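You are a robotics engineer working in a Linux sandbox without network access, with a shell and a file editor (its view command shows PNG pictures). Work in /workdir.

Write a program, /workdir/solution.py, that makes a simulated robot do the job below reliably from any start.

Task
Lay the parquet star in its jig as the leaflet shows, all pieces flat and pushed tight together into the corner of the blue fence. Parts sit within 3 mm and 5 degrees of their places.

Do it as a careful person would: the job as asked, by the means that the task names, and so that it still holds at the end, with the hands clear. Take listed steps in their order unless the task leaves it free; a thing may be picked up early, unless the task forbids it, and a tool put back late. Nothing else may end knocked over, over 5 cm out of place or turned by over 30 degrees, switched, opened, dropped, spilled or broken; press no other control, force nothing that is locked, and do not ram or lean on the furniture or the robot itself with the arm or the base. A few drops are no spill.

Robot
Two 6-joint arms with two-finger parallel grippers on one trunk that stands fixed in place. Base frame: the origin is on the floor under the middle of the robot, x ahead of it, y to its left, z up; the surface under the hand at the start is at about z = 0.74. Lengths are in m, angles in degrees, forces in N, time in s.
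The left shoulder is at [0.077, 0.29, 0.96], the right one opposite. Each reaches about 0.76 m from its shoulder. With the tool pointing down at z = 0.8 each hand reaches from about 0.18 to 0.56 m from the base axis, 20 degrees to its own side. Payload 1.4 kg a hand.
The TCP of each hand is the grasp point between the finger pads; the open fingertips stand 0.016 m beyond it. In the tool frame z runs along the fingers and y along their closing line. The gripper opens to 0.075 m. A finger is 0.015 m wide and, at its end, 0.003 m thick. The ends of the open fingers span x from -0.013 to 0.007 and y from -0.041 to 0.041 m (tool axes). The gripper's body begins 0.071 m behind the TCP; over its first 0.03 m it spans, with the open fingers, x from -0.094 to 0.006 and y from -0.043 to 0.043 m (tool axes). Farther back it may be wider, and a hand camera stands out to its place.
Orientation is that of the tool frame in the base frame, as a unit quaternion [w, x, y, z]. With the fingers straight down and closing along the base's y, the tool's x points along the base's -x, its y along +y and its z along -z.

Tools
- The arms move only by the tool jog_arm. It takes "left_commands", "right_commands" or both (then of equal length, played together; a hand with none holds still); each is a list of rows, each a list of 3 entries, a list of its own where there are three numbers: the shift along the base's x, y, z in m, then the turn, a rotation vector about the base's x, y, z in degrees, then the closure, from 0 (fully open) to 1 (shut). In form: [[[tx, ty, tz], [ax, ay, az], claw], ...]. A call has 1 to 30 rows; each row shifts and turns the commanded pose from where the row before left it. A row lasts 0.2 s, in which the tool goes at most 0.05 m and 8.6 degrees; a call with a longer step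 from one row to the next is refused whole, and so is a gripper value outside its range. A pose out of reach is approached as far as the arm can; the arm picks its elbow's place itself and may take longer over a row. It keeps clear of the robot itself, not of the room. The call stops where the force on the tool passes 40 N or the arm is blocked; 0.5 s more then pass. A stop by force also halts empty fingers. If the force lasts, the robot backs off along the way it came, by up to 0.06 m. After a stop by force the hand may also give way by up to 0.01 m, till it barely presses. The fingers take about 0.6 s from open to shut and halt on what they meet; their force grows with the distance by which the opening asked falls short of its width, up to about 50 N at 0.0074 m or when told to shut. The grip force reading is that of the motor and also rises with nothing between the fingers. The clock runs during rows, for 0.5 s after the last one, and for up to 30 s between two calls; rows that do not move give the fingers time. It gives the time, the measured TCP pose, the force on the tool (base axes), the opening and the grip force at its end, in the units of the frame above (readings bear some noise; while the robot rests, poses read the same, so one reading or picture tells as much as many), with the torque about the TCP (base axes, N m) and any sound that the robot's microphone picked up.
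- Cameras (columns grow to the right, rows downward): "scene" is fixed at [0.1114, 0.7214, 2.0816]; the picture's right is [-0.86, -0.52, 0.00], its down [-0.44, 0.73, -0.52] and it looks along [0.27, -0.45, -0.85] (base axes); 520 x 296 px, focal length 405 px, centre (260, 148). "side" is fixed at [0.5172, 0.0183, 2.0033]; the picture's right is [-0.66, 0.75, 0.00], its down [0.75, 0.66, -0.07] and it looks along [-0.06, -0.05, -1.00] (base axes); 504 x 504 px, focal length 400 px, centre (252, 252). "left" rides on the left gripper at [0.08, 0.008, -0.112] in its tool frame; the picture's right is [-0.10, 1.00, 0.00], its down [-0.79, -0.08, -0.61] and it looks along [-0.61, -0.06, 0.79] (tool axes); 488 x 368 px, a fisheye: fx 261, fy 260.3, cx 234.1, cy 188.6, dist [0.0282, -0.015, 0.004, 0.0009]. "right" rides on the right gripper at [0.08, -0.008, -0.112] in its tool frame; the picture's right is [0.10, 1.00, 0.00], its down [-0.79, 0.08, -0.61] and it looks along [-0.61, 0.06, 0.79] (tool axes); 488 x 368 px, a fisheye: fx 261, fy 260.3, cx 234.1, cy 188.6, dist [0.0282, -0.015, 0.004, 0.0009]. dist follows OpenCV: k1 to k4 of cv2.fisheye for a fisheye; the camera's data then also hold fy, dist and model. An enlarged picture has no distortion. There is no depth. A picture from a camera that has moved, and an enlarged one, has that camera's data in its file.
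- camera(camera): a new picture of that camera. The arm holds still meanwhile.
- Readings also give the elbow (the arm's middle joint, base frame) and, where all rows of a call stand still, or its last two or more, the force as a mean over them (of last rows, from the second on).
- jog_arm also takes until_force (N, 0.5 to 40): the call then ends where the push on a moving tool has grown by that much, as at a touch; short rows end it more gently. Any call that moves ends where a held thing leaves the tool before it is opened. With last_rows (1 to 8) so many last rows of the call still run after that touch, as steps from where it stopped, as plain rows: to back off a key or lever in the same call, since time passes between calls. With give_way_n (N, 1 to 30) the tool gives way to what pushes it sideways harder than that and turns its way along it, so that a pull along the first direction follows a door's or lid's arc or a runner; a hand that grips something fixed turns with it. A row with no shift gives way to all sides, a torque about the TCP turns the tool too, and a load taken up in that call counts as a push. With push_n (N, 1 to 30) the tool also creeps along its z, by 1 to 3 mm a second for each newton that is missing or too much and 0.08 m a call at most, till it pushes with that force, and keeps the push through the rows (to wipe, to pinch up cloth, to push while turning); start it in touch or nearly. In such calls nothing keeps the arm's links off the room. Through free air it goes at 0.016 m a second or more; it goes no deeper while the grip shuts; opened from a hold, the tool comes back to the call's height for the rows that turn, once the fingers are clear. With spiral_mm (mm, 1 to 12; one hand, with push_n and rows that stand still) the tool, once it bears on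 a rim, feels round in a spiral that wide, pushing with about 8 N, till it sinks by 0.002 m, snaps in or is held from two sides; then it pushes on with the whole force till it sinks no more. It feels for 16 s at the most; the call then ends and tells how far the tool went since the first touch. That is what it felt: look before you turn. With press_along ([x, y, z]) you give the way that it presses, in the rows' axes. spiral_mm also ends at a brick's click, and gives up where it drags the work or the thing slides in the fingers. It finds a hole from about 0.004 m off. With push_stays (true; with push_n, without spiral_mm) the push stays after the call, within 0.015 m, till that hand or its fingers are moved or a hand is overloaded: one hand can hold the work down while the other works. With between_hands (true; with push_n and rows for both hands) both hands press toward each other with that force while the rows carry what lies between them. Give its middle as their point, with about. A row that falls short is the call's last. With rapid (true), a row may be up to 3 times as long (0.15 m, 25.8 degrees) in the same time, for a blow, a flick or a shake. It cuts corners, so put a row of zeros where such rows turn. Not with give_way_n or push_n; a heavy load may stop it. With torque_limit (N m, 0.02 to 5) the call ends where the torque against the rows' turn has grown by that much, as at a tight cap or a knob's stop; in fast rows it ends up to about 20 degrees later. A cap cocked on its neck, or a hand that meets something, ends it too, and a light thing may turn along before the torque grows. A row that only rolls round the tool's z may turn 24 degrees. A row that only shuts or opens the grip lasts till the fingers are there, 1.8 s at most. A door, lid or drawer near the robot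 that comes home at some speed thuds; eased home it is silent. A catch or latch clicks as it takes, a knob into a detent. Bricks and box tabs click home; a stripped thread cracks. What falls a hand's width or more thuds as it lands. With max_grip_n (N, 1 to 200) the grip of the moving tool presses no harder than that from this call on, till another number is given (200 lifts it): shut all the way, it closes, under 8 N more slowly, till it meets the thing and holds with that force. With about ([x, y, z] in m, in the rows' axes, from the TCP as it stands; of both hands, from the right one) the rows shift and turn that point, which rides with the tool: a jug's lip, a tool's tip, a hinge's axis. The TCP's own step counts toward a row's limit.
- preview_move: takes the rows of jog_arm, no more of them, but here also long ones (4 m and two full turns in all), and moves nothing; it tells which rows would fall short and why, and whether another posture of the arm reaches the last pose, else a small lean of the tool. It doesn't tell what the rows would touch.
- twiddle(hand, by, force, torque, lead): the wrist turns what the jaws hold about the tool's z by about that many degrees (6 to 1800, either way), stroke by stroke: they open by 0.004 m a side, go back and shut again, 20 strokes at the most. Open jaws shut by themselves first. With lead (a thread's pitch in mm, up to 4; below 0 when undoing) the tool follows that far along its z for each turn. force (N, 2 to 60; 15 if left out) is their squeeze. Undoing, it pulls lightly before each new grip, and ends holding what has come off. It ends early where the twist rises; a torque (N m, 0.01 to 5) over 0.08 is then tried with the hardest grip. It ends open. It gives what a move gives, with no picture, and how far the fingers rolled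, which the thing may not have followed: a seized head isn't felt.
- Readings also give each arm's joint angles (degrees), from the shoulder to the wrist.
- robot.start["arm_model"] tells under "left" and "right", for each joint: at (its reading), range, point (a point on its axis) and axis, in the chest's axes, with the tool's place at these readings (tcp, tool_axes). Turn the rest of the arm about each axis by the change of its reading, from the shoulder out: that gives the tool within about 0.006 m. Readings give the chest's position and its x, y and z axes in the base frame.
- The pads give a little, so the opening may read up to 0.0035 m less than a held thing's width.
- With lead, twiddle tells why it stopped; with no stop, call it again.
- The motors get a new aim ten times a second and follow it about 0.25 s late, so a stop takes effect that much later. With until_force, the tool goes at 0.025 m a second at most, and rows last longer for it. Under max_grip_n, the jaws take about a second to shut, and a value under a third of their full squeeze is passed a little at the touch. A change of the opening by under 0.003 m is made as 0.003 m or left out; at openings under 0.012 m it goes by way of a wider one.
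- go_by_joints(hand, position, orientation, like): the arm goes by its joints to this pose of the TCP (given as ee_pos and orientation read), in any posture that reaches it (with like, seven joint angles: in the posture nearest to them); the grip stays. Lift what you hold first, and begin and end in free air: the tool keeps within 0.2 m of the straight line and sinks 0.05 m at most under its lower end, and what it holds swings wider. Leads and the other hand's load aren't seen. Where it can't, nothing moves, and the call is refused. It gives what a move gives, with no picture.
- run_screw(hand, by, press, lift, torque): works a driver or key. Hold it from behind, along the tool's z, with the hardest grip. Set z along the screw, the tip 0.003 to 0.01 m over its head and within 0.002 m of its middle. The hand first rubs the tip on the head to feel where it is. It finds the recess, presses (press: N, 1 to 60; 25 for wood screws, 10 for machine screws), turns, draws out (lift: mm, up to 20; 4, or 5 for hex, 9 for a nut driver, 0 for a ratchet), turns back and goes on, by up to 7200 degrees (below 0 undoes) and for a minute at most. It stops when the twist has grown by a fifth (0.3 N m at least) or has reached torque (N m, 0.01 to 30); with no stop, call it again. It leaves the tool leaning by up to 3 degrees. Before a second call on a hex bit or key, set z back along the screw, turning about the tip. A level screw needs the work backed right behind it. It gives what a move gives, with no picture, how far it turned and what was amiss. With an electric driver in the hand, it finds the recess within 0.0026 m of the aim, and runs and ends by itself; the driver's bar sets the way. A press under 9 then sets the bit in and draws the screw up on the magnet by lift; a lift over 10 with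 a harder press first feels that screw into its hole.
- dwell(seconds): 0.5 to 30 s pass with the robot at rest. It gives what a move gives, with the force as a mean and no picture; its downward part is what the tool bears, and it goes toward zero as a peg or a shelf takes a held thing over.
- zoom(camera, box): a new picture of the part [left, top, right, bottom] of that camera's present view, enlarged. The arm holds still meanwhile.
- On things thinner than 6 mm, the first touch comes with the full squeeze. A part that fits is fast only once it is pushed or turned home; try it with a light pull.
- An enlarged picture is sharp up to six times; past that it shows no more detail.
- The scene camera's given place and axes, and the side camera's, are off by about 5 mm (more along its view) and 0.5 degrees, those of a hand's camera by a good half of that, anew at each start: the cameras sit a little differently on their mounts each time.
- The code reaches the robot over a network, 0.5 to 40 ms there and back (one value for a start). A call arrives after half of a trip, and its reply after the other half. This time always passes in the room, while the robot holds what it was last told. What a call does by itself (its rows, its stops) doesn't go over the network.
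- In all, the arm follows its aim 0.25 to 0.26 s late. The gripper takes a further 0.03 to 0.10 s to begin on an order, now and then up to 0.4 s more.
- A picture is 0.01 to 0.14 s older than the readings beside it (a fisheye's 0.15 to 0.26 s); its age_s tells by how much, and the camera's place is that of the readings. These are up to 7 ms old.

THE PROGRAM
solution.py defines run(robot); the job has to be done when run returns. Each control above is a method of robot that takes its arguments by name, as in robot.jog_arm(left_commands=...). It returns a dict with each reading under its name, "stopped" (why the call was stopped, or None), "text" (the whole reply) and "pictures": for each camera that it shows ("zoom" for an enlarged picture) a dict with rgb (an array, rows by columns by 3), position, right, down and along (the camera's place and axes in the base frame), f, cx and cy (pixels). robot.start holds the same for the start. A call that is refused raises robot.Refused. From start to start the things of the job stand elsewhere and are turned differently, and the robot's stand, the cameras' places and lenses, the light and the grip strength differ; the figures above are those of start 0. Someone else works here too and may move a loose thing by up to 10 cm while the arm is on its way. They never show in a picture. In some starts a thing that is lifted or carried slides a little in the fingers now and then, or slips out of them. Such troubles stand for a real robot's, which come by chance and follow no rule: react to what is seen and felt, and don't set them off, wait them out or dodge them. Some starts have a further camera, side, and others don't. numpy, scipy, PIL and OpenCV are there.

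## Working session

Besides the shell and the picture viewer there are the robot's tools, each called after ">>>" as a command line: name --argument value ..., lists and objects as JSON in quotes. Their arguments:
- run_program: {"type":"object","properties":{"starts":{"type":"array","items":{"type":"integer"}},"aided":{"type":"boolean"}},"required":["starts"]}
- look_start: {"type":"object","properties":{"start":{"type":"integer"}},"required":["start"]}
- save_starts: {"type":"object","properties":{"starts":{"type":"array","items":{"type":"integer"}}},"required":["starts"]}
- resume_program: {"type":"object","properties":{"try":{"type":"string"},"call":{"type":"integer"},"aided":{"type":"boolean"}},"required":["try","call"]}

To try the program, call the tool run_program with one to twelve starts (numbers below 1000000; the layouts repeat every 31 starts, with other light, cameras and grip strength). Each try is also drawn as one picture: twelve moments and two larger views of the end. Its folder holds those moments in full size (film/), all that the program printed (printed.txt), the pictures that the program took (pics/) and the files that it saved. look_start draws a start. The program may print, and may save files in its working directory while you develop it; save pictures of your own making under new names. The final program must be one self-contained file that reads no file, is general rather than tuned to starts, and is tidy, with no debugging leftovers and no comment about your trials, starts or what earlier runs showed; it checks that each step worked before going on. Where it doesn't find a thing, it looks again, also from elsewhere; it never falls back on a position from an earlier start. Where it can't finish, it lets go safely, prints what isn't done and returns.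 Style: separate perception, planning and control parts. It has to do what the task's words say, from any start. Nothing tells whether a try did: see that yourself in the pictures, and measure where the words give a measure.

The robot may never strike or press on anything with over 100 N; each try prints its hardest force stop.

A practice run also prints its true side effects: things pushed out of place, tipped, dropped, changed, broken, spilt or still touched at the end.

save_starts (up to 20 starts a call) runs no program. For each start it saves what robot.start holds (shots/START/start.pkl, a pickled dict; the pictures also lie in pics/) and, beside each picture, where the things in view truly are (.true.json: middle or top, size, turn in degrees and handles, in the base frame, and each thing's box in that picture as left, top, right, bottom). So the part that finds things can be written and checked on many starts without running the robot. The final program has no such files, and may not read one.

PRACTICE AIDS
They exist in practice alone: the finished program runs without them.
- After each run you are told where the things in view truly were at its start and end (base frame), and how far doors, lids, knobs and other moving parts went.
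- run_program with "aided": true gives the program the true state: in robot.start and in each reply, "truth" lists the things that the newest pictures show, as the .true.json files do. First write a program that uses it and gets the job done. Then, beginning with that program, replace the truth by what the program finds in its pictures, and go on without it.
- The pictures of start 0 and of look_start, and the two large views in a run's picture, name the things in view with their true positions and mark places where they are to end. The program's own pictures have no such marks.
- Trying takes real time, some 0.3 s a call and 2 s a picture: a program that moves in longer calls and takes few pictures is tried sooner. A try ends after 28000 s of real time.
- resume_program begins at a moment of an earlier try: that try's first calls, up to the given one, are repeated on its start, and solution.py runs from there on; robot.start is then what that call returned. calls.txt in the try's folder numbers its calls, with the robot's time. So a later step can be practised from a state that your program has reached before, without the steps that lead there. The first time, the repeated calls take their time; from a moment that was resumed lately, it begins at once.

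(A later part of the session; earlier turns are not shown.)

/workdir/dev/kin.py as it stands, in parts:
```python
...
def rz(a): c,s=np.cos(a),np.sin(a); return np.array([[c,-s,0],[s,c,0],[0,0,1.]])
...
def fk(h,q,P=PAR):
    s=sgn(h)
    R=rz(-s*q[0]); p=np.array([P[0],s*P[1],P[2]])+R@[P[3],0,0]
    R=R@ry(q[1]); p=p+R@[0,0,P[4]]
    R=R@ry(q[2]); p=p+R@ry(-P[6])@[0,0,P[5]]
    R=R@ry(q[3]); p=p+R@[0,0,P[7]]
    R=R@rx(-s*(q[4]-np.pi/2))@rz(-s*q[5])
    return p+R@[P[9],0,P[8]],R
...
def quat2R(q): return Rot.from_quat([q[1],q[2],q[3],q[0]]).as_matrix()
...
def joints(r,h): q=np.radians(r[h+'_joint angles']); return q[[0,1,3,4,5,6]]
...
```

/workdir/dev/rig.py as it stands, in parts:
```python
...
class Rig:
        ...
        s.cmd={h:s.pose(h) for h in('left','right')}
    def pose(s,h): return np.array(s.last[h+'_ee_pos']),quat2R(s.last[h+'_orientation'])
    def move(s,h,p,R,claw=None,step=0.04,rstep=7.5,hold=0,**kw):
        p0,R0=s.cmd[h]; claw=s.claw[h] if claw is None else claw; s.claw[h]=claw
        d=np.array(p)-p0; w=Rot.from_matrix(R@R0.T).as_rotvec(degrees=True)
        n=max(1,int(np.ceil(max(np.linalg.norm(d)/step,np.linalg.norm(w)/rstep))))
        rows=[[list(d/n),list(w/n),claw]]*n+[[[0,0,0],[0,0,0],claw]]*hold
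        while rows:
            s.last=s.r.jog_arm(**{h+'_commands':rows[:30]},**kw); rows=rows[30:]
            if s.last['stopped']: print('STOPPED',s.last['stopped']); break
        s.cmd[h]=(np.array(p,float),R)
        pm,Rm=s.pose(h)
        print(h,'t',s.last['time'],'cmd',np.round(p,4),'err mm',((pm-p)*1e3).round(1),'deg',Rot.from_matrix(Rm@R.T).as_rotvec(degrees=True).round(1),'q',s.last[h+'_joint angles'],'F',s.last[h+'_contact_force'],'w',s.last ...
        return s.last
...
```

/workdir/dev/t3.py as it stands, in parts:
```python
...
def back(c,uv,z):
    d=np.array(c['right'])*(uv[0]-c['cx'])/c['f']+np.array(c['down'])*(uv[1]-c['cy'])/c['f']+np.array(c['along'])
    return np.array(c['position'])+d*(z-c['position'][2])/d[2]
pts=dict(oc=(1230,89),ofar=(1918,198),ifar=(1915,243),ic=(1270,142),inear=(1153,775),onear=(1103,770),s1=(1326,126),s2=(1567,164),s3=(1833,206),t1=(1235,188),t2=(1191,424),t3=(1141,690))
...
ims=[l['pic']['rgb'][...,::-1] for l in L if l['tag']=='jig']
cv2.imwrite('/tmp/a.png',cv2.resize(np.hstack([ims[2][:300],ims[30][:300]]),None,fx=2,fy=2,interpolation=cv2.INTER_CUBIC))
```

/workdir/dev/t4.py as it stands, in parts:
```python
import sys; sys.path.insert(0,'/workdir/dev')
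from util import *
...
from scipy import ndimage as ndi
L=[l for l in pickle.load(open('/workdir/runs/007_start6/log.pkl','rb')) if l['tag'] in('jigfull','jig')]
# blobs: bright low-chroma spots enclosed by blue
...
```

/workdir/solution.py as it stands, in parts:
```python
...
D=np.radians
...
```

```bash
cd /workdir && cat > dev/trk.py <<'E'
import numpy as np,cv2
from kin import *
TABLE=0.74; THICK=0.019; A=0.055; BW=0.028
FIELD=A*(2+2**.5); FULL=FIELD+2*BW
c_,s_=A*np.cos(np.pi/8),A*np.sin(np.pi/8); h_=A/2**.5
SHAPE=dict(diamond=[(c_,0),(0,s_),(-c_,0),(0,-s_)],square=[(A/2,A/2),(-A/2,A/2),(-A/2,-A/2),(A/2,-A/2)],
 triangle=[(-h_,-h_/2),(h_,-h_/2),(0,h_/2)],strip=[(-FULL/2,-BW/2),(FULL/2,-BW/2),(FIELD/2,BW/2),(-FIELD/2,BW/2)])
def rotv(w): return cv2.Rodrigues(np.asarray(w,float))[0]
class Cam:
    def __init__(s,pic):
        s.rgb=pic['rgb']; s.p=np.array(pic['position'],float)
        u,_,v=np.linalg.svd(np.stack([pic['right'],pic['down'],pic['along']],1)); s.R=u@v
        s.f=np.array([pic['f'],pic.get('fy',pic['f'])]); s.c=np.array([pic['cx'],pic['cy']])-0.5
        s.k=pic['dist'] if pic.get('model')=='fisheye' else None
        g=np.log(s.rgb.astype(np.float32)+12)
        s.feat=cv2.GaussianBlur(np.dstack([g.mean(2),2.5*(g[...,0]-g[...,1]),2.0*((g[...,0]+g[...,1])/2-g[...,2])]),(0,0),0.7)
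    def pix(s,X):
        if s.k is None: return X[...,:2]/np.maximum(X[...,2:],1e-4)*s.f+s.c
        r=np.hypot(X[...,0],X[...,1])+1e-12; t=np.arctan2(r,X[...,2]); u=t*t
        return X[...,:2]*(t*(1+u*(s.k[0]+u*(s.k[1]+u*(s.k[2]+u*s.k[3]))))/r)[...,None]*s.f+s.c
    def project(s,P): return s.pix((P-s.p)@s.R)
    def sample(s,uv,img=None):
        uv=uv.astype(np.float32); sh=uv.shape[:-1]; uv=uv.reshape(sh[0],-1,2)
        o=cv2.remap(s.feat if img is None else img,uv[...,0],uv[...,1],cv2.INTER_LINEAR,borderMode=cv2.BORDER_REPLICATE)
        return o.reshape(sh+(-1,))
class Prism:
    def __init__(s,poly,z0,z1,pose=(0,0,0)): s.poly=np.array(poly,float); s.z0=z0; s.z1=z1; s.pose=np.array(pose,float)
    def xy(s): return s.poly@rz(s.pose[2])[:2,:2].T+s.pose[:2]
    def planes(s):
        a=s.xy(); e=np.roll(a,-1,0)-a; n=np.c_[e[:,1],-e[:,0],0*e[:,0]]/np.linalg.norm(e,axis=1)[:,None]
        return np.vstack([n,[0,0,1],[0,0,-1]]),np.r_[(n[:,:2]*a).sum(1),s.z1,-s.z0]
    def edges(s,eye,step):
        a=s.xy(); b=np.roll(a,-1,0); n,d=s.planes(); front=(n@eye>d)[:-2]; segs=[]
        for i in range(len(a)):
            segs.append((np.r_[a[i],s.z1],np.r_[b[i],s.z1],2 if front[i] else 0))
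            if front[i]: segs.append((np.r_[a[i],s.z0],np.r_[b[i],s.z0],1))
            if front[i]!=front[i-1]: segs.append((np.r_[a[i],s.z0],np.r_[a[i],s.z1],3))
        P,T,K=[],[],[]
        for u,v,k in segs:
            l=np.linalg.norm(v-u); m=max(1,int(l/step)); t=(np.arange(m)+.5)/m
            P.append(u+t[:,None]*(v-u)); T.append(np.tile((v-u)/l,(m,1))); K.append(np.full(m,k))
        return np.vstack(P),np.vstack(T),np.concatenate(K)
def hidden(P,eye,hulls,eps=3e-4):
    out=np.zeros(len(P),bool); D=eye-P
    for n,d in hulls:
        a=P@n.T-d+eps; b=D@n.T; t=-a/np.where(abs(b)<1e-12,1e-12,b)
        out|=np.maximum(np.where(b<0,t,-9).max(1),0)<np.minimum(np.where(b>=0,t,9).min(1),1)
    return out
def box(x0,x1,y0,y1): return [(x0,y0),(x1,y0),(x1,y1),(x0,y1)]
def normals(cam,P,T):
    uv=cam.project(P); t=cam.project(P+1e-4*T)-uv; t/=np.linalg.norm(t,axis=1)[:,None]+1e-12
    return uv,t,np.c_[t[:,1],-t[:,0]]
def profile(cam,uv,t,n,reach):
    s=np.arange(-reach-1,reach+1.01,0.5)
    g=cam.sample(uv[:,None,None]+s[None,:,None,None]*n[:,None,None]+np.array([-2,-1,0,1,2.])[None,None,:,None]*t[:,None,None]).mean(2)
    return s[2:-2],np.linalg.norm(g[:,4:]-g[:,:-4],axis=2)
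def peaks(s,e,sig):
    pk=(e[:,1:-1]>=e[:,:-2])&(e[:,1:-1]>e[:,2:])
    sc=pk*np.sqrt(e[:,1:-1])*np.exp(-.5*(s[1:-1]/sig)**2); j=sc.argmax(1)+1; i=np.arange(len(e))
    a,b,c=e[i,j-1],e[i,j],e[i,j+1]
    return s[j]+0.25*(a-c)/np.minimum(a-2*b+c,-1e-6),b*(sc.max(1)>0)
def tensor(cam,sig):
    gx=cv2.Sobel(cam.feat,cv2.CV_32F,1,0)/4; gy=cv2.Sobel(cam.feat,cv2.CV_32F,0,1)/4
    xx,xy,yy=(gx*gx).sum(2),(gx*gy).sum(2),(gy*gy).sum(2); m=xx+yy+0.15**2
    return cv2.GaussianBlur(np.dstack([(xx-yy)/m,2*xy/m]),(0,0),sig)
def coarse(cam,P,T,deg=7):
    J=tensor(cam,2.0); best=(-1e9,None); R0=cam.R; r=cam.f[0]*np.radians(deg); g=np.arange(-r,r,2.5); sh=np.stack(np.meshgrid(g,g),-1).reshape(-1,2)
    for roll in np.radians(np.arange(-4.5,4.6,1.5)):
        cam.R=R0@rz(roll); uv,t,n=normals(cam,P,T); w=np.c_[n[:,0]**2-n[:,1]**2,2*n[:,0]*n[:,1]]
        sc=(cam.sample(uv[:,None]+sh[None],J)*w[:,None]).sum((0,2)); j=sc.argmax()
        if sc[j]>best[0]: best=(sc[j],cam.R@rotv([sh[j,1]/cam.f[0],-sh[j,0]/cam.f[0],0]))
    cam.R=best[1]
def fitcam(cam,P,T,reaches,prior=(0.02,0.1)):
    for reach in reaches:
        uv,t,n=normals(cam,P,T); off,e=peaks(*profile(cam,uv,t,n,reach),reach*.7); w0=e**2/(e**2+.1**2)
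        X=(P-cam.p)@cam.R
        J=np.stack([((cam.pix(X-1e-5*v)-uv)*n).sum(1)/1e-5 for v in np.eye(3)]+[((cam.pix(X-1e-5*np.cross(v,X))-uv)*n).sum(1)/1e-5 for v in np.eye(3)],1)
        x=np.zeros(6); sc=max(reach/5,.5)
        for it in range(6):
            r=off-J@x; w=w0/(1+(r/sc)**2)**(1 if it<2 else 2); H=J.T@(J*w[:,None])+np.diag([prior[0]**-2]*3+[prior[1]**-2]*3); x=np.linalg.solve(H,J.T@(w*off))
        cam.p=cam.p+cam.R@x[:3]; cam.R=cam.R@rotv(x[3:])
    return r,w,H,uv+off[:,None]*n,n
E
cat > dev/t5.py <<'E'
import sys; sys.path.insert(0,'/workdir/dev')
from trk import *
import pickle,json
from scipy.spatial import ConvexHull
L=[l for l in pickle.load(open('/workdir/runs/007_start6/log.pkl','rb')) if l['tag'] in('jigfull','jig')]
tr=json.load(open('/workdir/shots/6/pics/000_side.true.json'))['things']
def hull(pts): e=ConvexHull(pts).equations; return e[:,:3],-e[:,3]
def grip(w):
    out=[hull([(x,y,z) for x in(-.1,.012) for y in(-.09,.09) for z in(-.066,-.2)])]
    for s in(1,-1):
        out.append(hull([(x,s*(w/2+y),z) for x,y,z in [(-.015,-.003,.02),(.01,-.003,.02),(-.015,.006,.02),(.01,.006,.02),(.01,-.003,-.07),(.01,.04,-.07),(-.08,-.003,-.07),(-.08,.04,-.07)]]))
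    return out
def jig(pose,zb,zf):
    return [Prism(box(-.264,.02,-.264,.02),TABLE,zb,pose),Prism(box(0,.02,-.264,.02),zb,zf,pose),Prism(box(-.264,0,0,.02),zb,zf,pose)]
if __name__=='__main__':
  ims=[];out=[]
  for l in L[::2]:
    h=l['cam']; cam=Cam(l['pic']); q=joints(l['read'],h); p,R=fk(h,q)
    S=jig((.640,.111,0),.75,.764)+[Prism(SHAPE[t['name'].split()[-1]],TABLE,TABLE+THICK,(t['centre'][0],t['centre'][1],np.radians(t['yaw']))) for t in tr]
    mp,mR=R.T@(cam.p-p),R.T@cam.R; p0,R0=cam.p.copy(),cam.R.copy()
    for rep in range(3):
        Rt=cam.R@mR.T; pt=cam.p-Rt@mp
        E=[s.edges(cam.p,.005) for s in S]; P,T,K=[np.concatenate(x) for x in zip(*E)]; O=np.concatenate([np.full(len(e[0]),i) for i,e in enumerate(E)])
        uv=cam.project(P); ok=~hidden(P,cam.p,[s.planes() for s in S])&~hidden((P-pt)@Rt,mp,grip(l['read'][h+'_gripper_width']))&(uv>5).all(1)&(uv<np.array(cam.rgb.shape[1::-1])-6).all(1)&(K!=2)
        P,T,K,O=P[ok],T[ok],K[ok],O[ok]
        if rep==0: coarse(cam,P,T)
        else: r,w,H,m,n=fitcam(cam,P,T,[10,8,6,5] if rep==1 else [4,3,3])
    Rt=cam.R@mR.T; pt=cam.p-Rt@mp
    print(h,np.degrees(q).round(0),'dp',((pt-p)*1e3).round(1),'dR tool',Rot.from_matrix(R.T@Rt).as_rotvec(degrees=True).round(2),'inl %.2f'%(w>.4).mean())
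    im=cam.rgb[...,::-1].copy()
    for u in cam.project(P): cv2.circle(im,tuple(np.round(u).astype(int)),0,(0,255,255))
    ims.append(im); out.append((h,q,pt,Rt,H,(w>.4).mean()))
  cv2.imwrite('/tmp/a.png',np.vstack([np.hstack(ims[j:j+4]) for j in(0,4,24)]))
  pickle.dump(out,open('/tmp/fit.pkl','wb'))
E
time python3 dev/t5.py
```

```text
left [ 24.  44.  57.  63.  81. -55.] dp [ 2.5 -5.8  1.4] dR tool [2.04 2.06 2.36] inl 0.38
left [26. 45. 63. 54. 80. -8.] dp [ 0.1 -2.4 -1.2] dR tool [-0.61  2.44  2.49] inl 0.41
left [ 25.  44.  60.  64.  79. -34.] dp [ 5.3 -4.9  2.1] dR tool [1.53 2.99 2.08] inl 0.42
left [ 25.  26. 103.  19.  82. -25.] dp [-0.8 -3.3 -5.2] dR tool [0.02 1.85 2.92] inl 0.44
left [ 34.  71.  32.  54.  92. -15.] dp [ -4.2   6.  -14.7] dR tool [1.38 5.13 3.4 ] inl 0.49
left [ 19.  68.  30.  70.  62. -49.] dp [-1.4 -3.8 -0.6] dR tool [1.06 2.2  1.36] inl 0.38
left [30. 44. 74. 37. 96. 22.] dp [  7.2 -10.6   8.5] dR tool [-1.52  0.03  2.84] inl 0.53
left [ 22.  37.  83.  33.  71. -35.] dp [ 1.6 -4.5 -2.3] dR tool [0.71 2.5  2.16] inl 0.37
left [ 36.  15. 104.  33.  94.  15.] dp [-1.3 -2.9 -5.4] dR tool [-1.38  1.83  3.44] inl 0.48
left [ 19.  63.  32.  73.  64. -46.] dp [-6.8 -2.5 -9.5] dR tool [2.4  3.6  0.49] inl 0.39
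left [ 36.  44.  81.  23. 104.  30.] dp [ 3.9 -3.  -0.1] dR tool [-1.41  1.52  3.69] inl 0.53
left [31. 72. 27. 66. 97.  0.] dp [  9.2   8.9 -23.1] dR tool [-1.55  8.59  4.27] inl 0.45
left [ 30.  32.  85.  34.  87. -26.] dp [ 15.8 -13.6  19.5] dR tool [-1.32 -0.63  3.45] inl 0.43
left [ 24.  50.  59.  56.  76. -55.] dp [ 3.2 -5.8  1.1] dR tool [1.81 2.26 2.25] inl 0.40
left [ 21.  20.  98.  37.  78. -48.] dp [3.1 1.1 0. ] dR tool [1.98 1.99 2.43] inl 0.38
left [ 27.  17. 109.  23.  86. -25.] dp [-0.7 -0.2 -2.4] dR tool [0.4  2.49 2.87] inl 0.43
left [ 33.  23. 101.  28. 100.  41.] dp [-4.  -5.1 -3.1] dR tool [-2.9   0.98  3.08] inl 0.51
left [ 30.  61.  49.  47.  85. -16.] dp [-2.3 -2.4 -2. ] dR tool [-0.03  2.79  2.56] inl 0.44
left [ 25.  48.  59.  57.  76. -24.] dp [ 1.4 -2.4 -1. ] dR tool [0.17 2.5  2.35] inl 0.35
left [ 21.  54.  63.  53.  59. -73.] dp [-3.9 -4.6  0.9] dR tool [-0.03  1.03  2.77] inl 0.32
left [33. 28. 96. 32. 97. 28.] dp [-2.6 -4.1 -2.7] dR tool [-2.24  1.69  3.07] inl 0.54
left [ 34.  55.  60.  46. 103.  28.] dp [ -6.7 -10.7  11.2] dR tool [-2.63  4.17  2.75] inl 0.58
right [ 30.  38.  87.  29.  82. -18.] dp [  2.  -14.2  -5.3] dR tool [ 1.19  4.14 -1.15] inl 0.41
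right [29. 49. 61. 50. 83. -7.] dp [-0.9 -8.5 -6.1] dR tool [ 2.04  3.24 -1.39] inl 0.36
right [ 40.  26.  92.  35. 107.  14.] dp [-1.5 -9.1 -6.8] dR tool [ 2.8   1.66 -2.46] inl 0.42
right [35. 59. 38. 69. 98. 35.] dp [ -2.4 -18.2  -6.1] dR tool [ 2.75  0.81 -2.51] inl 0.48
right [37. 58. 41. 64. 91. 21.] dp [ -2.9 -10.3  -6.7] dR tool [ 3.4   1.74 -1.57] inl 0.33
right [31. 43. 65. 50. 92. 29.] dp [ -1.  -17.9  -9. ] dR tool [ 2.63  1.57 -2.11] inl 0.42
right [ 41.  46.  65.  50. 112.  48.] dp [ -5.2 -14.4  -3.1] dR tool [ 2.36  0.1  -3.17] inl 0.46
right [30. 33. 78. 49. 85. -8.] dp [  0.6 -18.2  -3.8] dR tool [ 1.76  3.52 -1.2 ] inl 0.43
right [ 42.  36.  82.  34. 105.  20.] dp [-2.  -7.2 -7.5] dR tool [ 3.19  1.3  -2.29] inl 0.38
right [30. 56. 52. 47. 92. 14.] dp [ -3.  -16.7  -7.3] dR tool [ 2.73  1.86 -1.81] inl 0.45
right [36. 50. 52. 64. 93. -1.] dp [  0.1 -17.6  -3. ] dR tool [ 2.03  3.07 -1.75] inl 0.47
right [32. 40. 76. 39. 95. 30.] dp [ -3.5 -15.8  -9. ] dR tool [ 2.98  1.1  -2.1 ] inl 0.47
right [30. 47. 67. 42. 96. 37.] dp [ -3.9 -13.7  -8.1] dR tool [ 3.16  0.58 -2.09] inl 0.54
right [ 10.  42.  65.  60.  60. -43.] dp [  1.4 -10.3  -9.1] dR tool [-0.42  4.03 -0.01] inl 0.41
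right [28. 63. 37. 57. 83.  8.] dp [-6.8 -5.2 -6.5] dR tool [ 3.37  2.36 -1.22] inl 0.43
right [ 34.  69.  33.  71. 105.  73.] dp [-3.9 -8.7 -2.9] dR tool [ 2.91 -0.91 -2.64] inl 0.25
right [ 38.  54.  60.  41. 110.  33.] dp [ -4.5 -17.   -7.8] dR tool [ 2.35  0.35 -3.03] inl 0.49
right [ 43.  17. 104.  33. 107.  46.] dp [  0.1 -19.7  -9. ] dR tool [ 2.5   0.07 -2.86] inl 0.42
right [ 20.  38.  72.  56.  63. -62.] dp [ 3.1 -7.6 -7.9] dR tool [-1.21  3.87 -0.27] inl 0.38
right [ 33.  65.  44.  52. 106.  56.] dp [-17.4 -30.7   5.7] dR tool [ 2.42  1.92 -3.92] inl 0.51
right [ 29.  74.  26.  65.  67. -69.] dp [ -1.5  -9.5 -10.7] dR tool [-1.91  3.78 -0.49] inl 0.48
right [31. 45. 75. 28. 84. 12.] dp [ 8.7 -7.8  8.6] dR tool [ 2.23 -1.62 -1.17] inl 0.35
real	0m9.171s
user	0m9.050s
sys	0m0.463s
```

View /tmp/a.png

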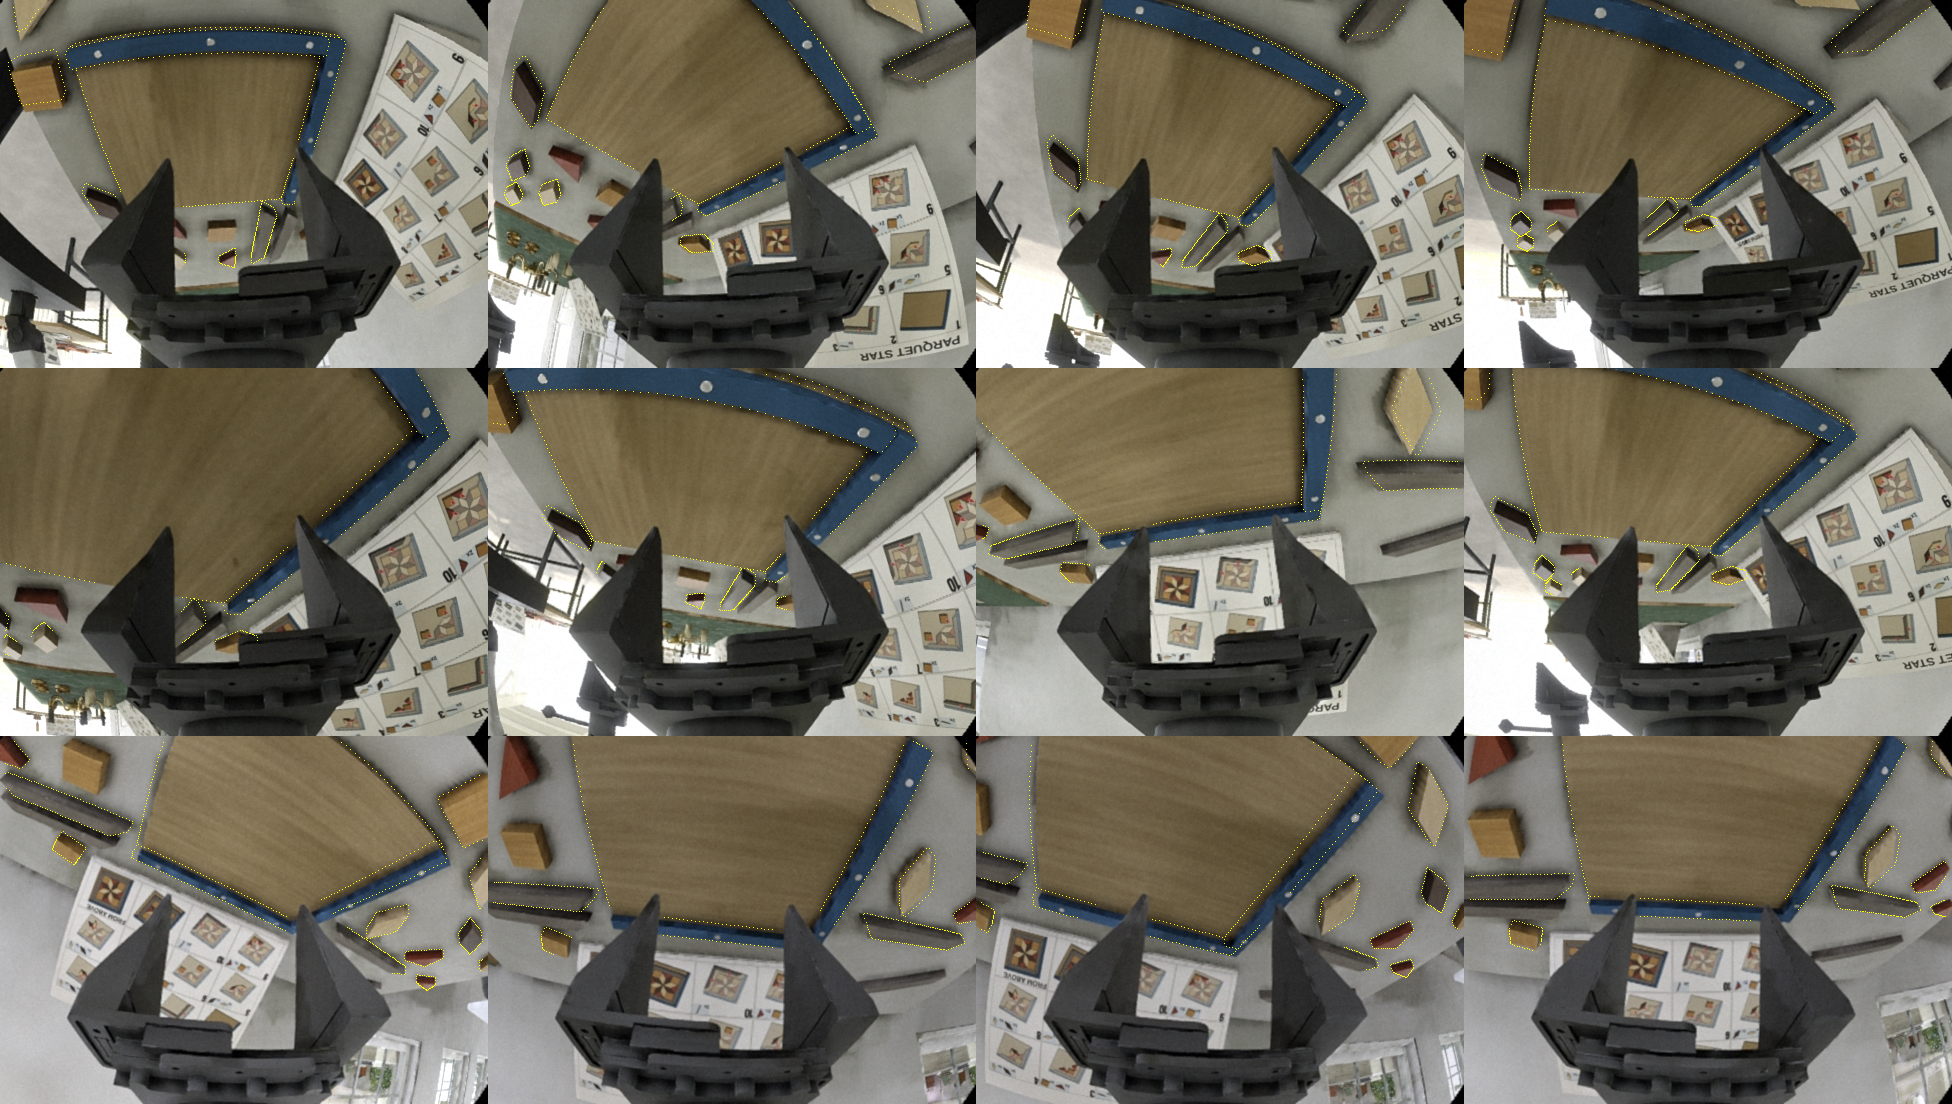

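```bash
cd /workdir && cat > dev/t6.py <<'E'
import sys; sys.path.insert(0,'/workdir/dev')
from t5 import *
from scipy.optimize import least_squares
def scene(x):
    pose=x[:3]; zb,zf,ln,w,th=x[3:8]
    S=[Prism(box(-ln,w,-ln,w),TABLE,zb,pose),Prism(box(0,w,-ln,w),zb,zf,pose),Prism(box(-ln,0,0,w),zb,zf,pose)]
    for i,t in enumerate(tr):
        poly=np.array(SHAPE[t['name'].split()[-1]]); 
        pr=Prism(poly,0,1); n,d=pr.planes(); n=n[:-2,:2]; d=d[:-2]-x[8]
        poly=np.array([np.linalg.solve([n[k-1],n[k]],[d[k-1],d[k]]) for k in range(len(n))])
        S.append(Prism(poly,TABLE,TABLE+th,x[9+3*i:12+3*i]))
    return S
x0=np.r_[.640,.105,0,.75,.764,.264,.02,.019,0,np.ravel([(t['centre'][0],t['centre'][1],np.radians(t['yaw'])) for t in tr])]
sig=np.r_[.02,.02,.05,.01,.01,.005,.002,.002,.001,[.0004,.0004,.006]*len(tr)]
def segs(S):
    # all edges as segments, fixed order
    o=[]
    for i,s in enumerate(S):
        a=s.xy(); b=np.roll(a,-1,0)
        for k in range(len(a)): o+= [(np.r_[a[k],s.z1],np.r_[b[k],s.z1]),(np.r_[a[k],s.z0],np.r_[b[k],s.z0]),(np.r_[a[k],s.z0],np.r_[a[k],s.z1])]
    return np.array(o)
def vis(S,eye):
    o=[]
    for s in S:
        n,d=s.planes(); f=(n@eye>d)[:-2]
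        for k in range(len(f)): o+=[not f[k],f[k],f[k]!=f[k-1]]
    return np.array(o)
G0=segs(scene(x0)); ln=np.linalg.norm(G0[:,1]-G0[:,0],axis=1); m=np.maximum(1,(ln/.004).astype(int)); I=np.repeat(np.arange(len(m)),m); F=np.concatenate([(np.arange(k)+.5)/k for k in m])[:,None]
def pts(x): G=segs(scene(x))[I]; T=G[:,1]-G[:,0]; return G[:,0]+F*T,T/np.linalg.norm(T,axis=1)[:,None]
old=pickle.load(open('/tmp/fit.pkl','rb'))
Q=np.array([o[1] for o in old])
def tau(h,q):
    # gravity moment proxies at each joint from two lumped masses
    a2=np.sin(q[1]); a3=np.sin(q[1]+q[2]-PAR[6]); a4=np.sin(q[1]+q[2]+q[3])
    t4=.12*1.3*a4; t3=t4+.25*2.0*a3; t2=t3+.264*3.2*a2
    return np.array([t2,t3,t4])
def model(h,q,k):
    qq=q+k[:6]; qq[1:4]+=k[6:9]*tau(h,q); return fk(h,qq)
cams=[]
for h in('left','right'):
    O=[o for o in old if o[0]==h]
    def res(k): return np.concatenate([np.r_[(model(h,o[1],k)[0]-o[2])/.003,Rot.from_matrix(model(h,o[1],k)[1].T@o[3]).as_rotvec()/.01] for o in O]+[k/.1])
    k=least_squares(res,np.zeros(9),loss='cauchy').x; print(h,np.degrees(k).round(2))
    for l in L:
        if l['cam']!=h: continue
        cam=Cam(l['pic']); q=ik(h,np.array(l['read'][h+'_ee_pos']),quat2R(l['read'][h+'_orientation'])); p,R=fk(h,q); cam.mp,cam.mR=R.T@(cam.p-p),R.T@cam.R
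        p,R=model(h,q,k); cam.p=p+R@cam.mp; cam.R=R@cam.mR; cam.h=h; cam.q=q; cam.w=l['read'][h+'_gripper_width']; cam.p0=cam.p.copy(); cam.R0=cam.R.copy(); cams.append(cam)
x=x0.copy()
for reach in (12,10,10,8,8,6,5,4,3,3,3):
    S=scene(x); P0,T0=pts(x); dP=np.stack([(pts(x+1e-6*e)[0]-P0)/1e-6 for e in np.eye(len(x))],2); hs=[s.planes() for s in S]; D=[]
    for cam in cams:
        Rt=cam.R@cam.mR.T; pt=cam.p-Rt@cam.mp; uv=cam.project(P0)
        ok=np.where(vis(S,cam.p)[I]&(uv>5).all(1)&(uv<np.array(cam.rgb.shape[1::-1])-6).all(1)&(np.linalg.norm(P0-cam.p,axis=1)<.5))[0]
        ok=ok[~hidden(P0[ok],cam.p,hs)&~hidden((P0[ok]-pt)@Rt,cam.mp,grip(cam.w))]
        P,T=P0[ok],T0[ok]; uv,t,n=normals(cam,P,T); off,e=peaks(*profile(cam,uv,t,n,reach),reach*.7); X=(P-cam.p)@cam.R
        G=np.stack([((cam.pix(X+1e-5*v)-uv)*n).sum(1)/1e-5 for v in np.eye(3)],1)
        Jc=np.c_[-G,-np.cross(X,G)]; Jx=np.einsum('ni,nij->nj',G@cam.R.T,dP[ok])
        D.append([off,e**2/(e**2+.01),Jc,Jx,off.copy()]); cam.P=P
    for it in range(5):
        H=np.diag(sig**-2.); g=(x0-x)/sig**2; B=[]
        for cam,(off,w0,Jc,Jx,r) in zip(cams,D):
            w=w0/(1+(r/max(reach/4,.6))**2)**(1 if it<2 else 2); pr=np.array([.003]*3+[.01]*3)**-2*(reach/3)**2
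            Hc=Jc.T@(Jc*w[:,None])+np.diag(pr); cam.H=Hc; Hi=np.linalg.inv(Hc); W=Jc.T@(Jx*w[:,None]); gc=Jc.T@(w*off)+pr*np.r_[(cam.p0-cam.p)@cam.R,Rot.from_matrix(cam.R.T@cam.R0).as_rotvec()]
            H+=Jx.T@(Jx*w[:,None])-W.T@Hi@W; g+=Jx.T@(w*off)-W.T@Hi@gc; B.append((Hi,W,gc))
        dx=np.linalg.solve(H,g); dc=[Hi@(gc-W@dx) for Hi,W,gc in B]
        for d,c in zip(D,dc): d[4]=d[0]-d[2]@c-d[3]@dx
    x=x+dx
    for cam,c in zip(cams,dc): cam.p=cam.p+cam.R@c[:3]; cam.R=cam.R@rotv(c[3:])
    r=np.concatenate([d[4] for d in D]); print(reach,x[:9].round(4),'med',np.median(abs(r)).round(2))
out=[];ims=[]
for cam,d in zip(cams,D):
    Rt=cam.R@cam.mR.T; out.append((cam.h,cam.q,cam.p-Rt@cam.mp,Rt,cam.H,(abs(d[4])<1).mean(),cam.p,cam.R,cam.mp,cam.mR))
    im=cam.rgb[...,::-1].copy()
    for u in cam.project(cam.P): cv2.circle(im,tuple(np.round(u).astype(int)),0,(0,255,255))
    ims.append(im[:368])
print(np.round([o[5] for o in out],2))
pickle.dump(out,open('/tmp/fit2.pkl','wb'))
cv2.imwrite('/tmp/a.png',np.vstack([np.hstack(ims[j:j+4]) for j in(0,8,48)]))
E
time python3 dev/t6.py; cp /tmp/fit2.pkl /tmp/fit.pkl; python3 dev/t6.py | tail -9
```

```text
left [ 0.99  3.4  -3.01  4.01  1.23 -1.98 -1.07 -1.77 -0.51]
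right [-0.2   1.66 -0.69  2.39  2.16 -1.88 -0.62  0.24 -1.97]
12 [6.400e-01 1.141e-01 9.000e-04 7.522e-01 7.626e-01 2.641e-01 1.880e-02
 1.860e-02 4.000e-04] med 0.56
10 [6.400e-01 1.162e-01 1.300e-03 7.522e-01 7.626e-01 2.643e-01 1.870e-02
 1.870e-02 4.000e-04] med 0.36
10 [6.398e-01 1.161e-01 1.200e-03 7.523e-01 7.623e-01 2.641e-01 1.930e-02
 1.880e-02 4.000e-04] med 0.32
8 [6.399e-01 1.169e-01 1.400e-03 7.526e-01 7.623e-01 2.641e-01 1.960e-02
 1.890e-02 4.000e-04] med 0.29
8 [6.398e-01 1.169e-01 1.500e-03 7.526e-01 7.624e-01 2.640e-01 1.960e-02
 1.890e-02 4.000e-04] med 0.28
6 [6.402e-01 1.179e-01 1.600e-03 7.526e-01 7.623e-01 2.643e-01 1.970e-02
 1.900e-02 4.000e-04] med 0.26
5 [6.404e-01 1.186e-01 1.500e-03 7.526e-01 7.622e-01 2.644e-01 1.980e-02
 1.900e-02 4.000e-04] med 0.25
4 [6.407e-01 1.192e-01 1.300e-03 7.527e-01 7.621e-01 2.646e-01 1.990e-02
 1.900e-02 4.000e-04] med 0.24
3 [6.410e-01 1.199e-01 8.000e-04 7.526e-01 7.621e-01 2.648e-01 1.990e-02
 1.900e-02 4.000e-04] med 0.22
3 [6.411e-01 1.199e-01 8.000e-04 7.526e-01 7.621e-01 2.648e-01 1.990e-02
 1.900e-02 4.000e-04] med 0.22
3 [6.410e-01 1.199e-01 8.000e-04 7.526e-01 7.621e-01 2.648e-01 1.990e-02
 1.900e-02 4.000e-04] med 0.22
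[0.87 0.94 0.97 0.83 0.85 0.95 0.98 0.75 0.68 0.68 0.85 0.69 0.6  0.55
 0.95 0.82 0.96 0.97 0.9  0.94 0.94 0.94 0.54 0.69 0.58 0.65 0.94 0.79
 0.95 0.93 0.97 0.93 0.97 0.97 0.96 0.96 0.88 0.97 0.97 0.64 0.98 0.98
 0.97 0.96 0.96 0.94 0.96 0.97 0.94 0.95 0.96 0.97 0.92 0.93 0.93 0.94
 0.96 0.97 0.95 0.96 0.94 0.95 0.94 0.96 0.94 0.98 0.95 0.94 0.96 0.99
 0.94 0.92 0.96 0.85 0.94 0.94 0.97 0.97 0.97 0.97 0.92 0.98 0.95 1.
 0.88 0.88 0.54 0.57]
3 [6.413e-01 1.206e-01 2.000e-04 7.527e-01 7.621e-01 2.647e-01 1.990e-02
 1.910e-02 4.000e-04] med 0.24
[0.6  0.58 0.97 0.69 0.63 0.62 0.98 0.78 0.62 0.69 0.85 0.68 0.63 0.65
 0.95 0.83 0.96 0.96 0.89 0.66 0.94 0.74 0.62 0.68 0.53 0.62 0.94 0.57
 0.95 0.63 0.97 0.95 0.97 0.97 0.94 0.9  0.88 0.71 0.69 0.72 0.98 0.98
 0.97 0.7  0.96 0.94 0.97 0.97 0.95 0.95 0.96 0.97 0.92 0.93 0.94 0.96
 0.96 0.97 0.95 0.95 0.95 0.95 0.94 0.96 0.93 0.98 0.95 0.94 0.96 0.99
 0.93 0.92 0.96 0.87 0.94 0.94 0.96 0.96 0.97 0.97 0.92 0.99 0.95 1.
 0.88 0.87 0.56 0.57]
real	0m14.047s
user	0m15.754s
sys	0m0.594s
```

```bash
cd /workdir && sed -i "s/O=\[o for o in old if o\[0\]==h\]/O=[o for o in old if o[0]==h and o[5]>.88]/; s/x0=np.r_\[.640,.105,0,.75,.764/x0=np.r_[.641,.1205,0,.752,.762/; s/for reach in (12,10,10,8,8,6,5,4,3,3,3)/for reach in (8,8,6,5,4,3,3,3)/" dev/t6.py && cp /tmp/fit2.pkl /tmp/fit.pkl && python3 dev/t6.py | tail -9 && cat > dev/t7.py <<'E'
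import sys; sys.path.insert(0,'/workdir/dev')
from trk import *
import pickle
from scipy.optimize import least_squares
np.set_printoptions(suppress=True,linewidth=160)
old=pickle.load(open('/tmp/fit2.pkl','rb'))
def tau(h,q):
    a2=np.sin(q[1]); a3=np.sin(q[1]+q[2]-PAR[6]); a4=np.sin(q[1]+q[2]+q[3])
    t4=.12*1.3*a4; t3=t4+.25*2.0*a3; t2=t3+.264*3.2*a2
    return np.array([t2,t3,t4])
def model(o,k):
    h,q=o[:2]; qq=q+k[:6]; qq[1:4]+=k[6:9]*tau(h,q); p,R=fk(h,qq)
    p=p+R@(o[8]+k[9:12]); R=R@o[9]@rotv(k[12:15])
    b=np.array([.06,.3*sgn(h),.96]); B=rotv(k[18:21])
    return B@(p-b)+b+k[15:18],B@R
for h in('left','right'):
  O=[o for o in old if o[0]==h and o[5]>.88]
  def err(k): return np.array([np.r_[(o[6]-model(o,k)[0])*1e3,Rot.from_matrix(o[7]@model(o,k)[1].T).as_rotvec(degrees=True)] for o in O])
  for name,sg in(('off',[.1]*6+[1e-6]*3+[.003]*3+[.006]*3+[1e-6]*6),('off+sag',[.1]*9+[.003]*3+[.006]*3+[1e-6]*6),('all',[.1]*9+[.003]*3+[.006]*3+[.01]*3+[.02]*3)):
    sg=np.array(sg); k=least_squares(lambda z:np.r_[(err(z*sg)/[.5,.5,.5,.15,.15,.15]).ravel(),z],np.zeros(21),loss='soft_l1').x*sg
    print(h,name,len(O),err(k).std(0).round(2),'\n  ',np.degrees(k[:9]).round(2),(k[9:12]*1e3).round(1),np.degrees(k[12:15]).round(2),(k[15:18]*1e3).round(1),np.degrees(k[18:]).round(2))
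  for o,e in list(zip(O,err(k)))[:16]:
    qq=ik(h,o[2],o[3]); print(np.degrees(o[1]).round(0),e.round(2),np.degrees(qq-o[1]).round(2))
E
python3 dev/t7.py
```

```text
3 [ 6.416e-01  1.214e-01 -2.000e-04  7.525e-01  7.619e-01  2.651e-01
  2.000e-02  1.910e-02  4.000e-04] med 0.21
[0.88 0.95 0.97 0.82 0.84 0.96 0.97 0.97 0.67 0.64 0.85 0.86 0.53 0.6
 0.95 0.97 0.96 0.96 0.65 0.56 0.95 0.95 0.53 0.56 0.57 0.67 0.95 0.93
 0.97 0.94 0.97 0.96 0.97 0.97 0.98 0.96 0.88 0.97 0.98 1.   0.98 0.98
 0.97 0.98 0.95 0.93 0.96 0.97 0.95 0.95 0.96 0.97 0.93 0.93 0.94 0.95
 0.97 0.95 0.95 0.95 0.95 0.95 0.95 0.96 0.93 0.98 0.95 0.95 0.95 0.97
 0.94 0.92 0.96 0.87 0.94 0.94 0.97 0.99 0.97 0.96 0.92 0.98 0.96 1.
 0.88 0.88 0.56 0.65]
left off 29 [1.47 1.35 2.19 0.18 0.17 0.13] 
   [-0.42  2.05 -2.77  3.36  0.07 -3.33 -0.    0.    0.  ] [-1.9  1.6 -4.7] [ 0.18 -0.04 -0.08] [ 0. -0. -0.] [-0. -0.  0.]
left off+sag 29 [1.38 1.23 1.06 0.21 0.25 0.12] 
   [-0.4   4.64 -5.24  3.05  0.05 -3.31 -1.92  4.69 -4.89] [-2.6  1.5 -8.7] [ 0.12 -0.01 -0.06] [ 0. -0.  0.] [-0.  0.  0.]
left all 29 [0.75 0.78 0.93 0.12 0.15 0.13] 
   [-0.05  1.48 -2.1   3.31  0.2  -3.   -0.38  2.17 -1.66] [-0.3 -0.2 -7.7] [0.12 0.11 0.1 ] [10.4 -1.3 -5.4] [-0.42 -0.42  0.  ]
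[ 24.  44.  57.  63.  81. -55.] [-0.39 -0.52 -0.55 -0.1  -0.06  0.  ] [-0.47  3.2  -6.05  5.53  0.   -3.36]
[26. 45. 63. 54. 80. -8.] [ 0.72  1.18 -0.73  0.04  0.06  0.16] [-0.77  3.14 -5.89  5.77  0.05 -3.54]
[ 25.  44.  60.  63.  79. -34.] [ 0.38 -0.4  -1.4  -0.03  0.03  0.01] [-0.56  3.52 -6.39  5.77  0.06 -3.48]
[ 25.  26. 103.  19.  82. -25.] [ 0.07  0.84 -0.45 -0.    0.01  0.02] [-0.71  1.76 -2.99  4.13 -0.11 -3.48]
[ 25.  26. 103.  19.  82. -25.] [ 0.24  0.85  0.56  0.09  0.22 -0.04] [-0.71  1.84 -3.33  4.63 -0.14 -3.54]
[ 22.  37.  83.  33.  71. -35.] [-0.64 -0.   -0.36  0.1  -0.03  0.14] [-0.61  2.06 -3.68  4.54  0.1  -3.36]
[ 22.  37.  83.  33.  71. -35.] [ 0.25 -0.04 -0.17  0.12  0.17  0.05] [-0.65  2.37 -4.24  5.02 -0.01 -3.46]
[ 36.  15. 103.  33.  94.  15.] [-0.66  0.28  0.02 -0.04 -0.1  -0.23] [-0.65  1.67 -2.72  3.92 -0.09 -3.73]
[ 36.  15. 103.  33.  94.  15.] [ 0.09 -0.29 -0.04 -0.02  0.02 -0.16] [-0.67  1.94 -3.04  4.08 -0.12 -3.67]
[ 36.  45.  81.  23. 104.  30.] [ 1.92 -1.76  2.6  -0.19 -0.5  -0.19] [-0.32  1.79 -4.35  4.83  0.1  -3.42]
[ 36.  45.  81.  23. 104.  30.] [ 1.99 -1.66  2.7  -0.17 -0.26 -0.16] [-0.37  1.94 -4.6   5.15 -0.02 -3.37]
[ 24.  50.  59.  56.  76. -55.] [-0.72  0.56 -0.09 -0.07 -0.17  0.15] [-0.61  2.78 -5.58  5.41  0.07 -3.37]
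[ 24.  50.  59.  56.  76. -55.] [-0.85  0.02  0.03  0.05 -0.12  0.18] [-0.53  2.91 -5.81  5.57  0.18 -3.28]
[ 21.  20.  98.  37.  78. -48.] [-0.16 -0.22 -0.28 -0.16 -0.13 -0.09] [-0.6   1.97 -3.12  3.93 -0.19 -3.48]
[ 21.  20.  98.  37.  78. -48.] [ 0.36 -0.64 -0.34 -0.09 -0.03 -0.12] [-0.56  2.17 -3.37  4.1  -0.16 -3.48]
[ 27.  17. 109.  23.  86. -25.] [-0.75  0.28 -0.51 -0.1  -0.12 -0.24] [-0.6   1.56 -2.49  3.7  -0.17 -3.62]
right off 39 [1.07 1.31 1.16 0.07 0.11 0.13] 
   [ 0.45  1.42 -1.52  2.48  2.6  -1.32 -0.   -0.   -0.  ] [ 0.  -1.6  0.6] [0.41 0.07 0.11] [0. 0. 0.] [-0. -0. -0.]
right off+sag 39 [1.01 1.32 0.68 0.1  0.13 0.13] 
   [ 0.45  2.6  -2.95  2.53  2.61 -1.32 -0.93  2.49 -1.11] [ 0.  -1.6  0.1] [0.38 0.07 0.12] [0. 0. 0.] [-0. -0. -0.]
right all 39 [0.79 0.86 0.63 0.05 0.1  0.11] 
   [ 0.69 -0.07 -0.38  2.72  2.43 -0.99 -0.07 -0.23  2.15] [ 2.4 -2.3  0.7] [0.25 0.02 0.07] [ 6.9  1.5 -3.7] [-0.37  0.23  0.03]
[ 29.  39.  87.  29.  82. -18.] [ 0.06 -0.35  0.6  -0.04 -0.01 -0.04] [ 0.07  2.05 -2.38  3.27  2.47 -1.63]
[ 29.  39.  87.  29.  82. -18.] [ 0.33 -0.04 -0.03 -0.01 -0.06 -0.09] [ 0.08  2.15 -2.41  3.13  2.5  -1.58]
[29. 49. 61. 50. 83. -7.] [-0.14  0.44  0.02  0.09 -0.07  0.03] [ 0.26  2.1  -2.62  3.28  2.44 -1.48]
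[29. 49. 61. 50. 83. -7.] [ 0.57  0.33 -0.22  0.1  -0.02  0.08] [ 0.22  2.31 -2.93  3.43  2.38 -1.56]
[ 40.  26.  92.  35. 107.  13.] [-0.03  0.24 -0.54 -0.01  0.01  0.12] [ 0.05  1.52 -0.95  2.07  2.14 -1.69]
[ 40.  26.  92.  35. 107.  13.] [ 0.5   0.12 -0.37 -0.    0.06  0.07] [-0.03  1.6  -1.1   2.17  2.1  -1.7 ]
[35. 59. 39. 68. 98. 35.] [-0.33  0.67  0.02 -0.06 -0.08 -0.03] [ 0.42  2.   -2.63  3.29  2.47 -1.23]
[35. 59. 39. 68. 98. 35.] [-0.26  0.79  0.24 -0.09  0.   -0.04] [ 0.42  2.2  -3.03  3.58  2.45 -1.22]
[37. 58. 41. 64. 91. 21.] [-0.06 -0.64 -0.68 -0.12 -0.04 -0.15] [ 0.17  1.81 -2.03  3.03  2.48 -1.38]
[37. 58. 41. 64. 91. 21.] [ 1.06 -0.77 -1.28 -0.08  0.05  0.01] [ 0.1   2.3  -2.79  3.34  2.35 -1.59]
[31. 43. 65. 50. 92. 28.] [-0.54  0.13 -0.56 -0.02 -0.11 -0.11] [ 0.38  1.43 -1.13  2.39  2.47 -1.24]
[31. 43. 65. 50. 92. 28.] [ 0.32 -0.21 -0.37 -0.    0.05 -0.05] [ 0.29  1.7  -1.59  2.7   2.33 -1.35]
[ 41.  46.  65.  50. 112.  48.] [-0.44  0.03  0.39  0.04 -0.04  0.22] [ 0.33  1.28 -1.04  2.18  2.17 -1.56]
[ 41.  46.  65.  50. 112.  48.] [-0.29  0.64  0.61 -0.06  0.06  0.14] [ 0.36  1.53 -1.52  2.6   2.21 -1.44]
[30. 33. 78. 49. 85. -8.] [ 0.5  -0.04  0.04 -0.02  0.01 -0.14] [ 0.08  1.94 -1.93  2.86  2.51 -1.49]
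[30. 33. 78. 49. 85. -8.] [ 0.48  0.09 -0.57 -0.04 -0.09 -0.12] [ 0.12  1.92 -1.77  2.65  2.57 -1.5 ]
```

```bash
cd /workdir && sed -i "s/^cv2.imwrite.*/cv2.imwrite('\/tmp\/a.png',np.vstack([np.hstack([ims[j] for j in J]) for J in((8,12,18,22),(24,86,19,23))]))/" dev/t6.py && cp /tmp/fit2.pkl /tmp/fit.pkl && python3 dev/t6.py | tail -9
```

```text
3 [ 6.417e-01  1.216e-01 -4.000e-04  7.525e-01  7.618e-01  2.651e-01
  2.000e-02  1.910e-02  4.000e-04] med 0.21
[0.88 0.95 0.97 0.82 0.84 0.96 0.97 0.97 0.66 0.67 0.85 0.86 0.52 0.59
 0.95 0.97 0.96 0.95 0.65 0.59 0.95 0.95 0.53 0.52 0.56 0.66 0.95 0.93
 0.97 0.95 0.96 0.96 0.97 0.97 0.99 0.96 0.88 0.97 0.98 1.   0.97 0.98
 0.97 0.98 0.95 0.94 0.96 0.97 0.95 0.95 0.96 0.97 0.92 0.93 0.93 0.95
 0.97 0.95 0.95 0.96 0.95 0.95 0.95 0.96 0.93 0.98 0.95 0.95 0.95 0.98
 0.94 0.92 0.96 0.86 0.94 0.95 0.97 0.99 0.96 0.96 0.92 0.98 0.96 1.
 0.88 0.88 0.55 0.65]
```

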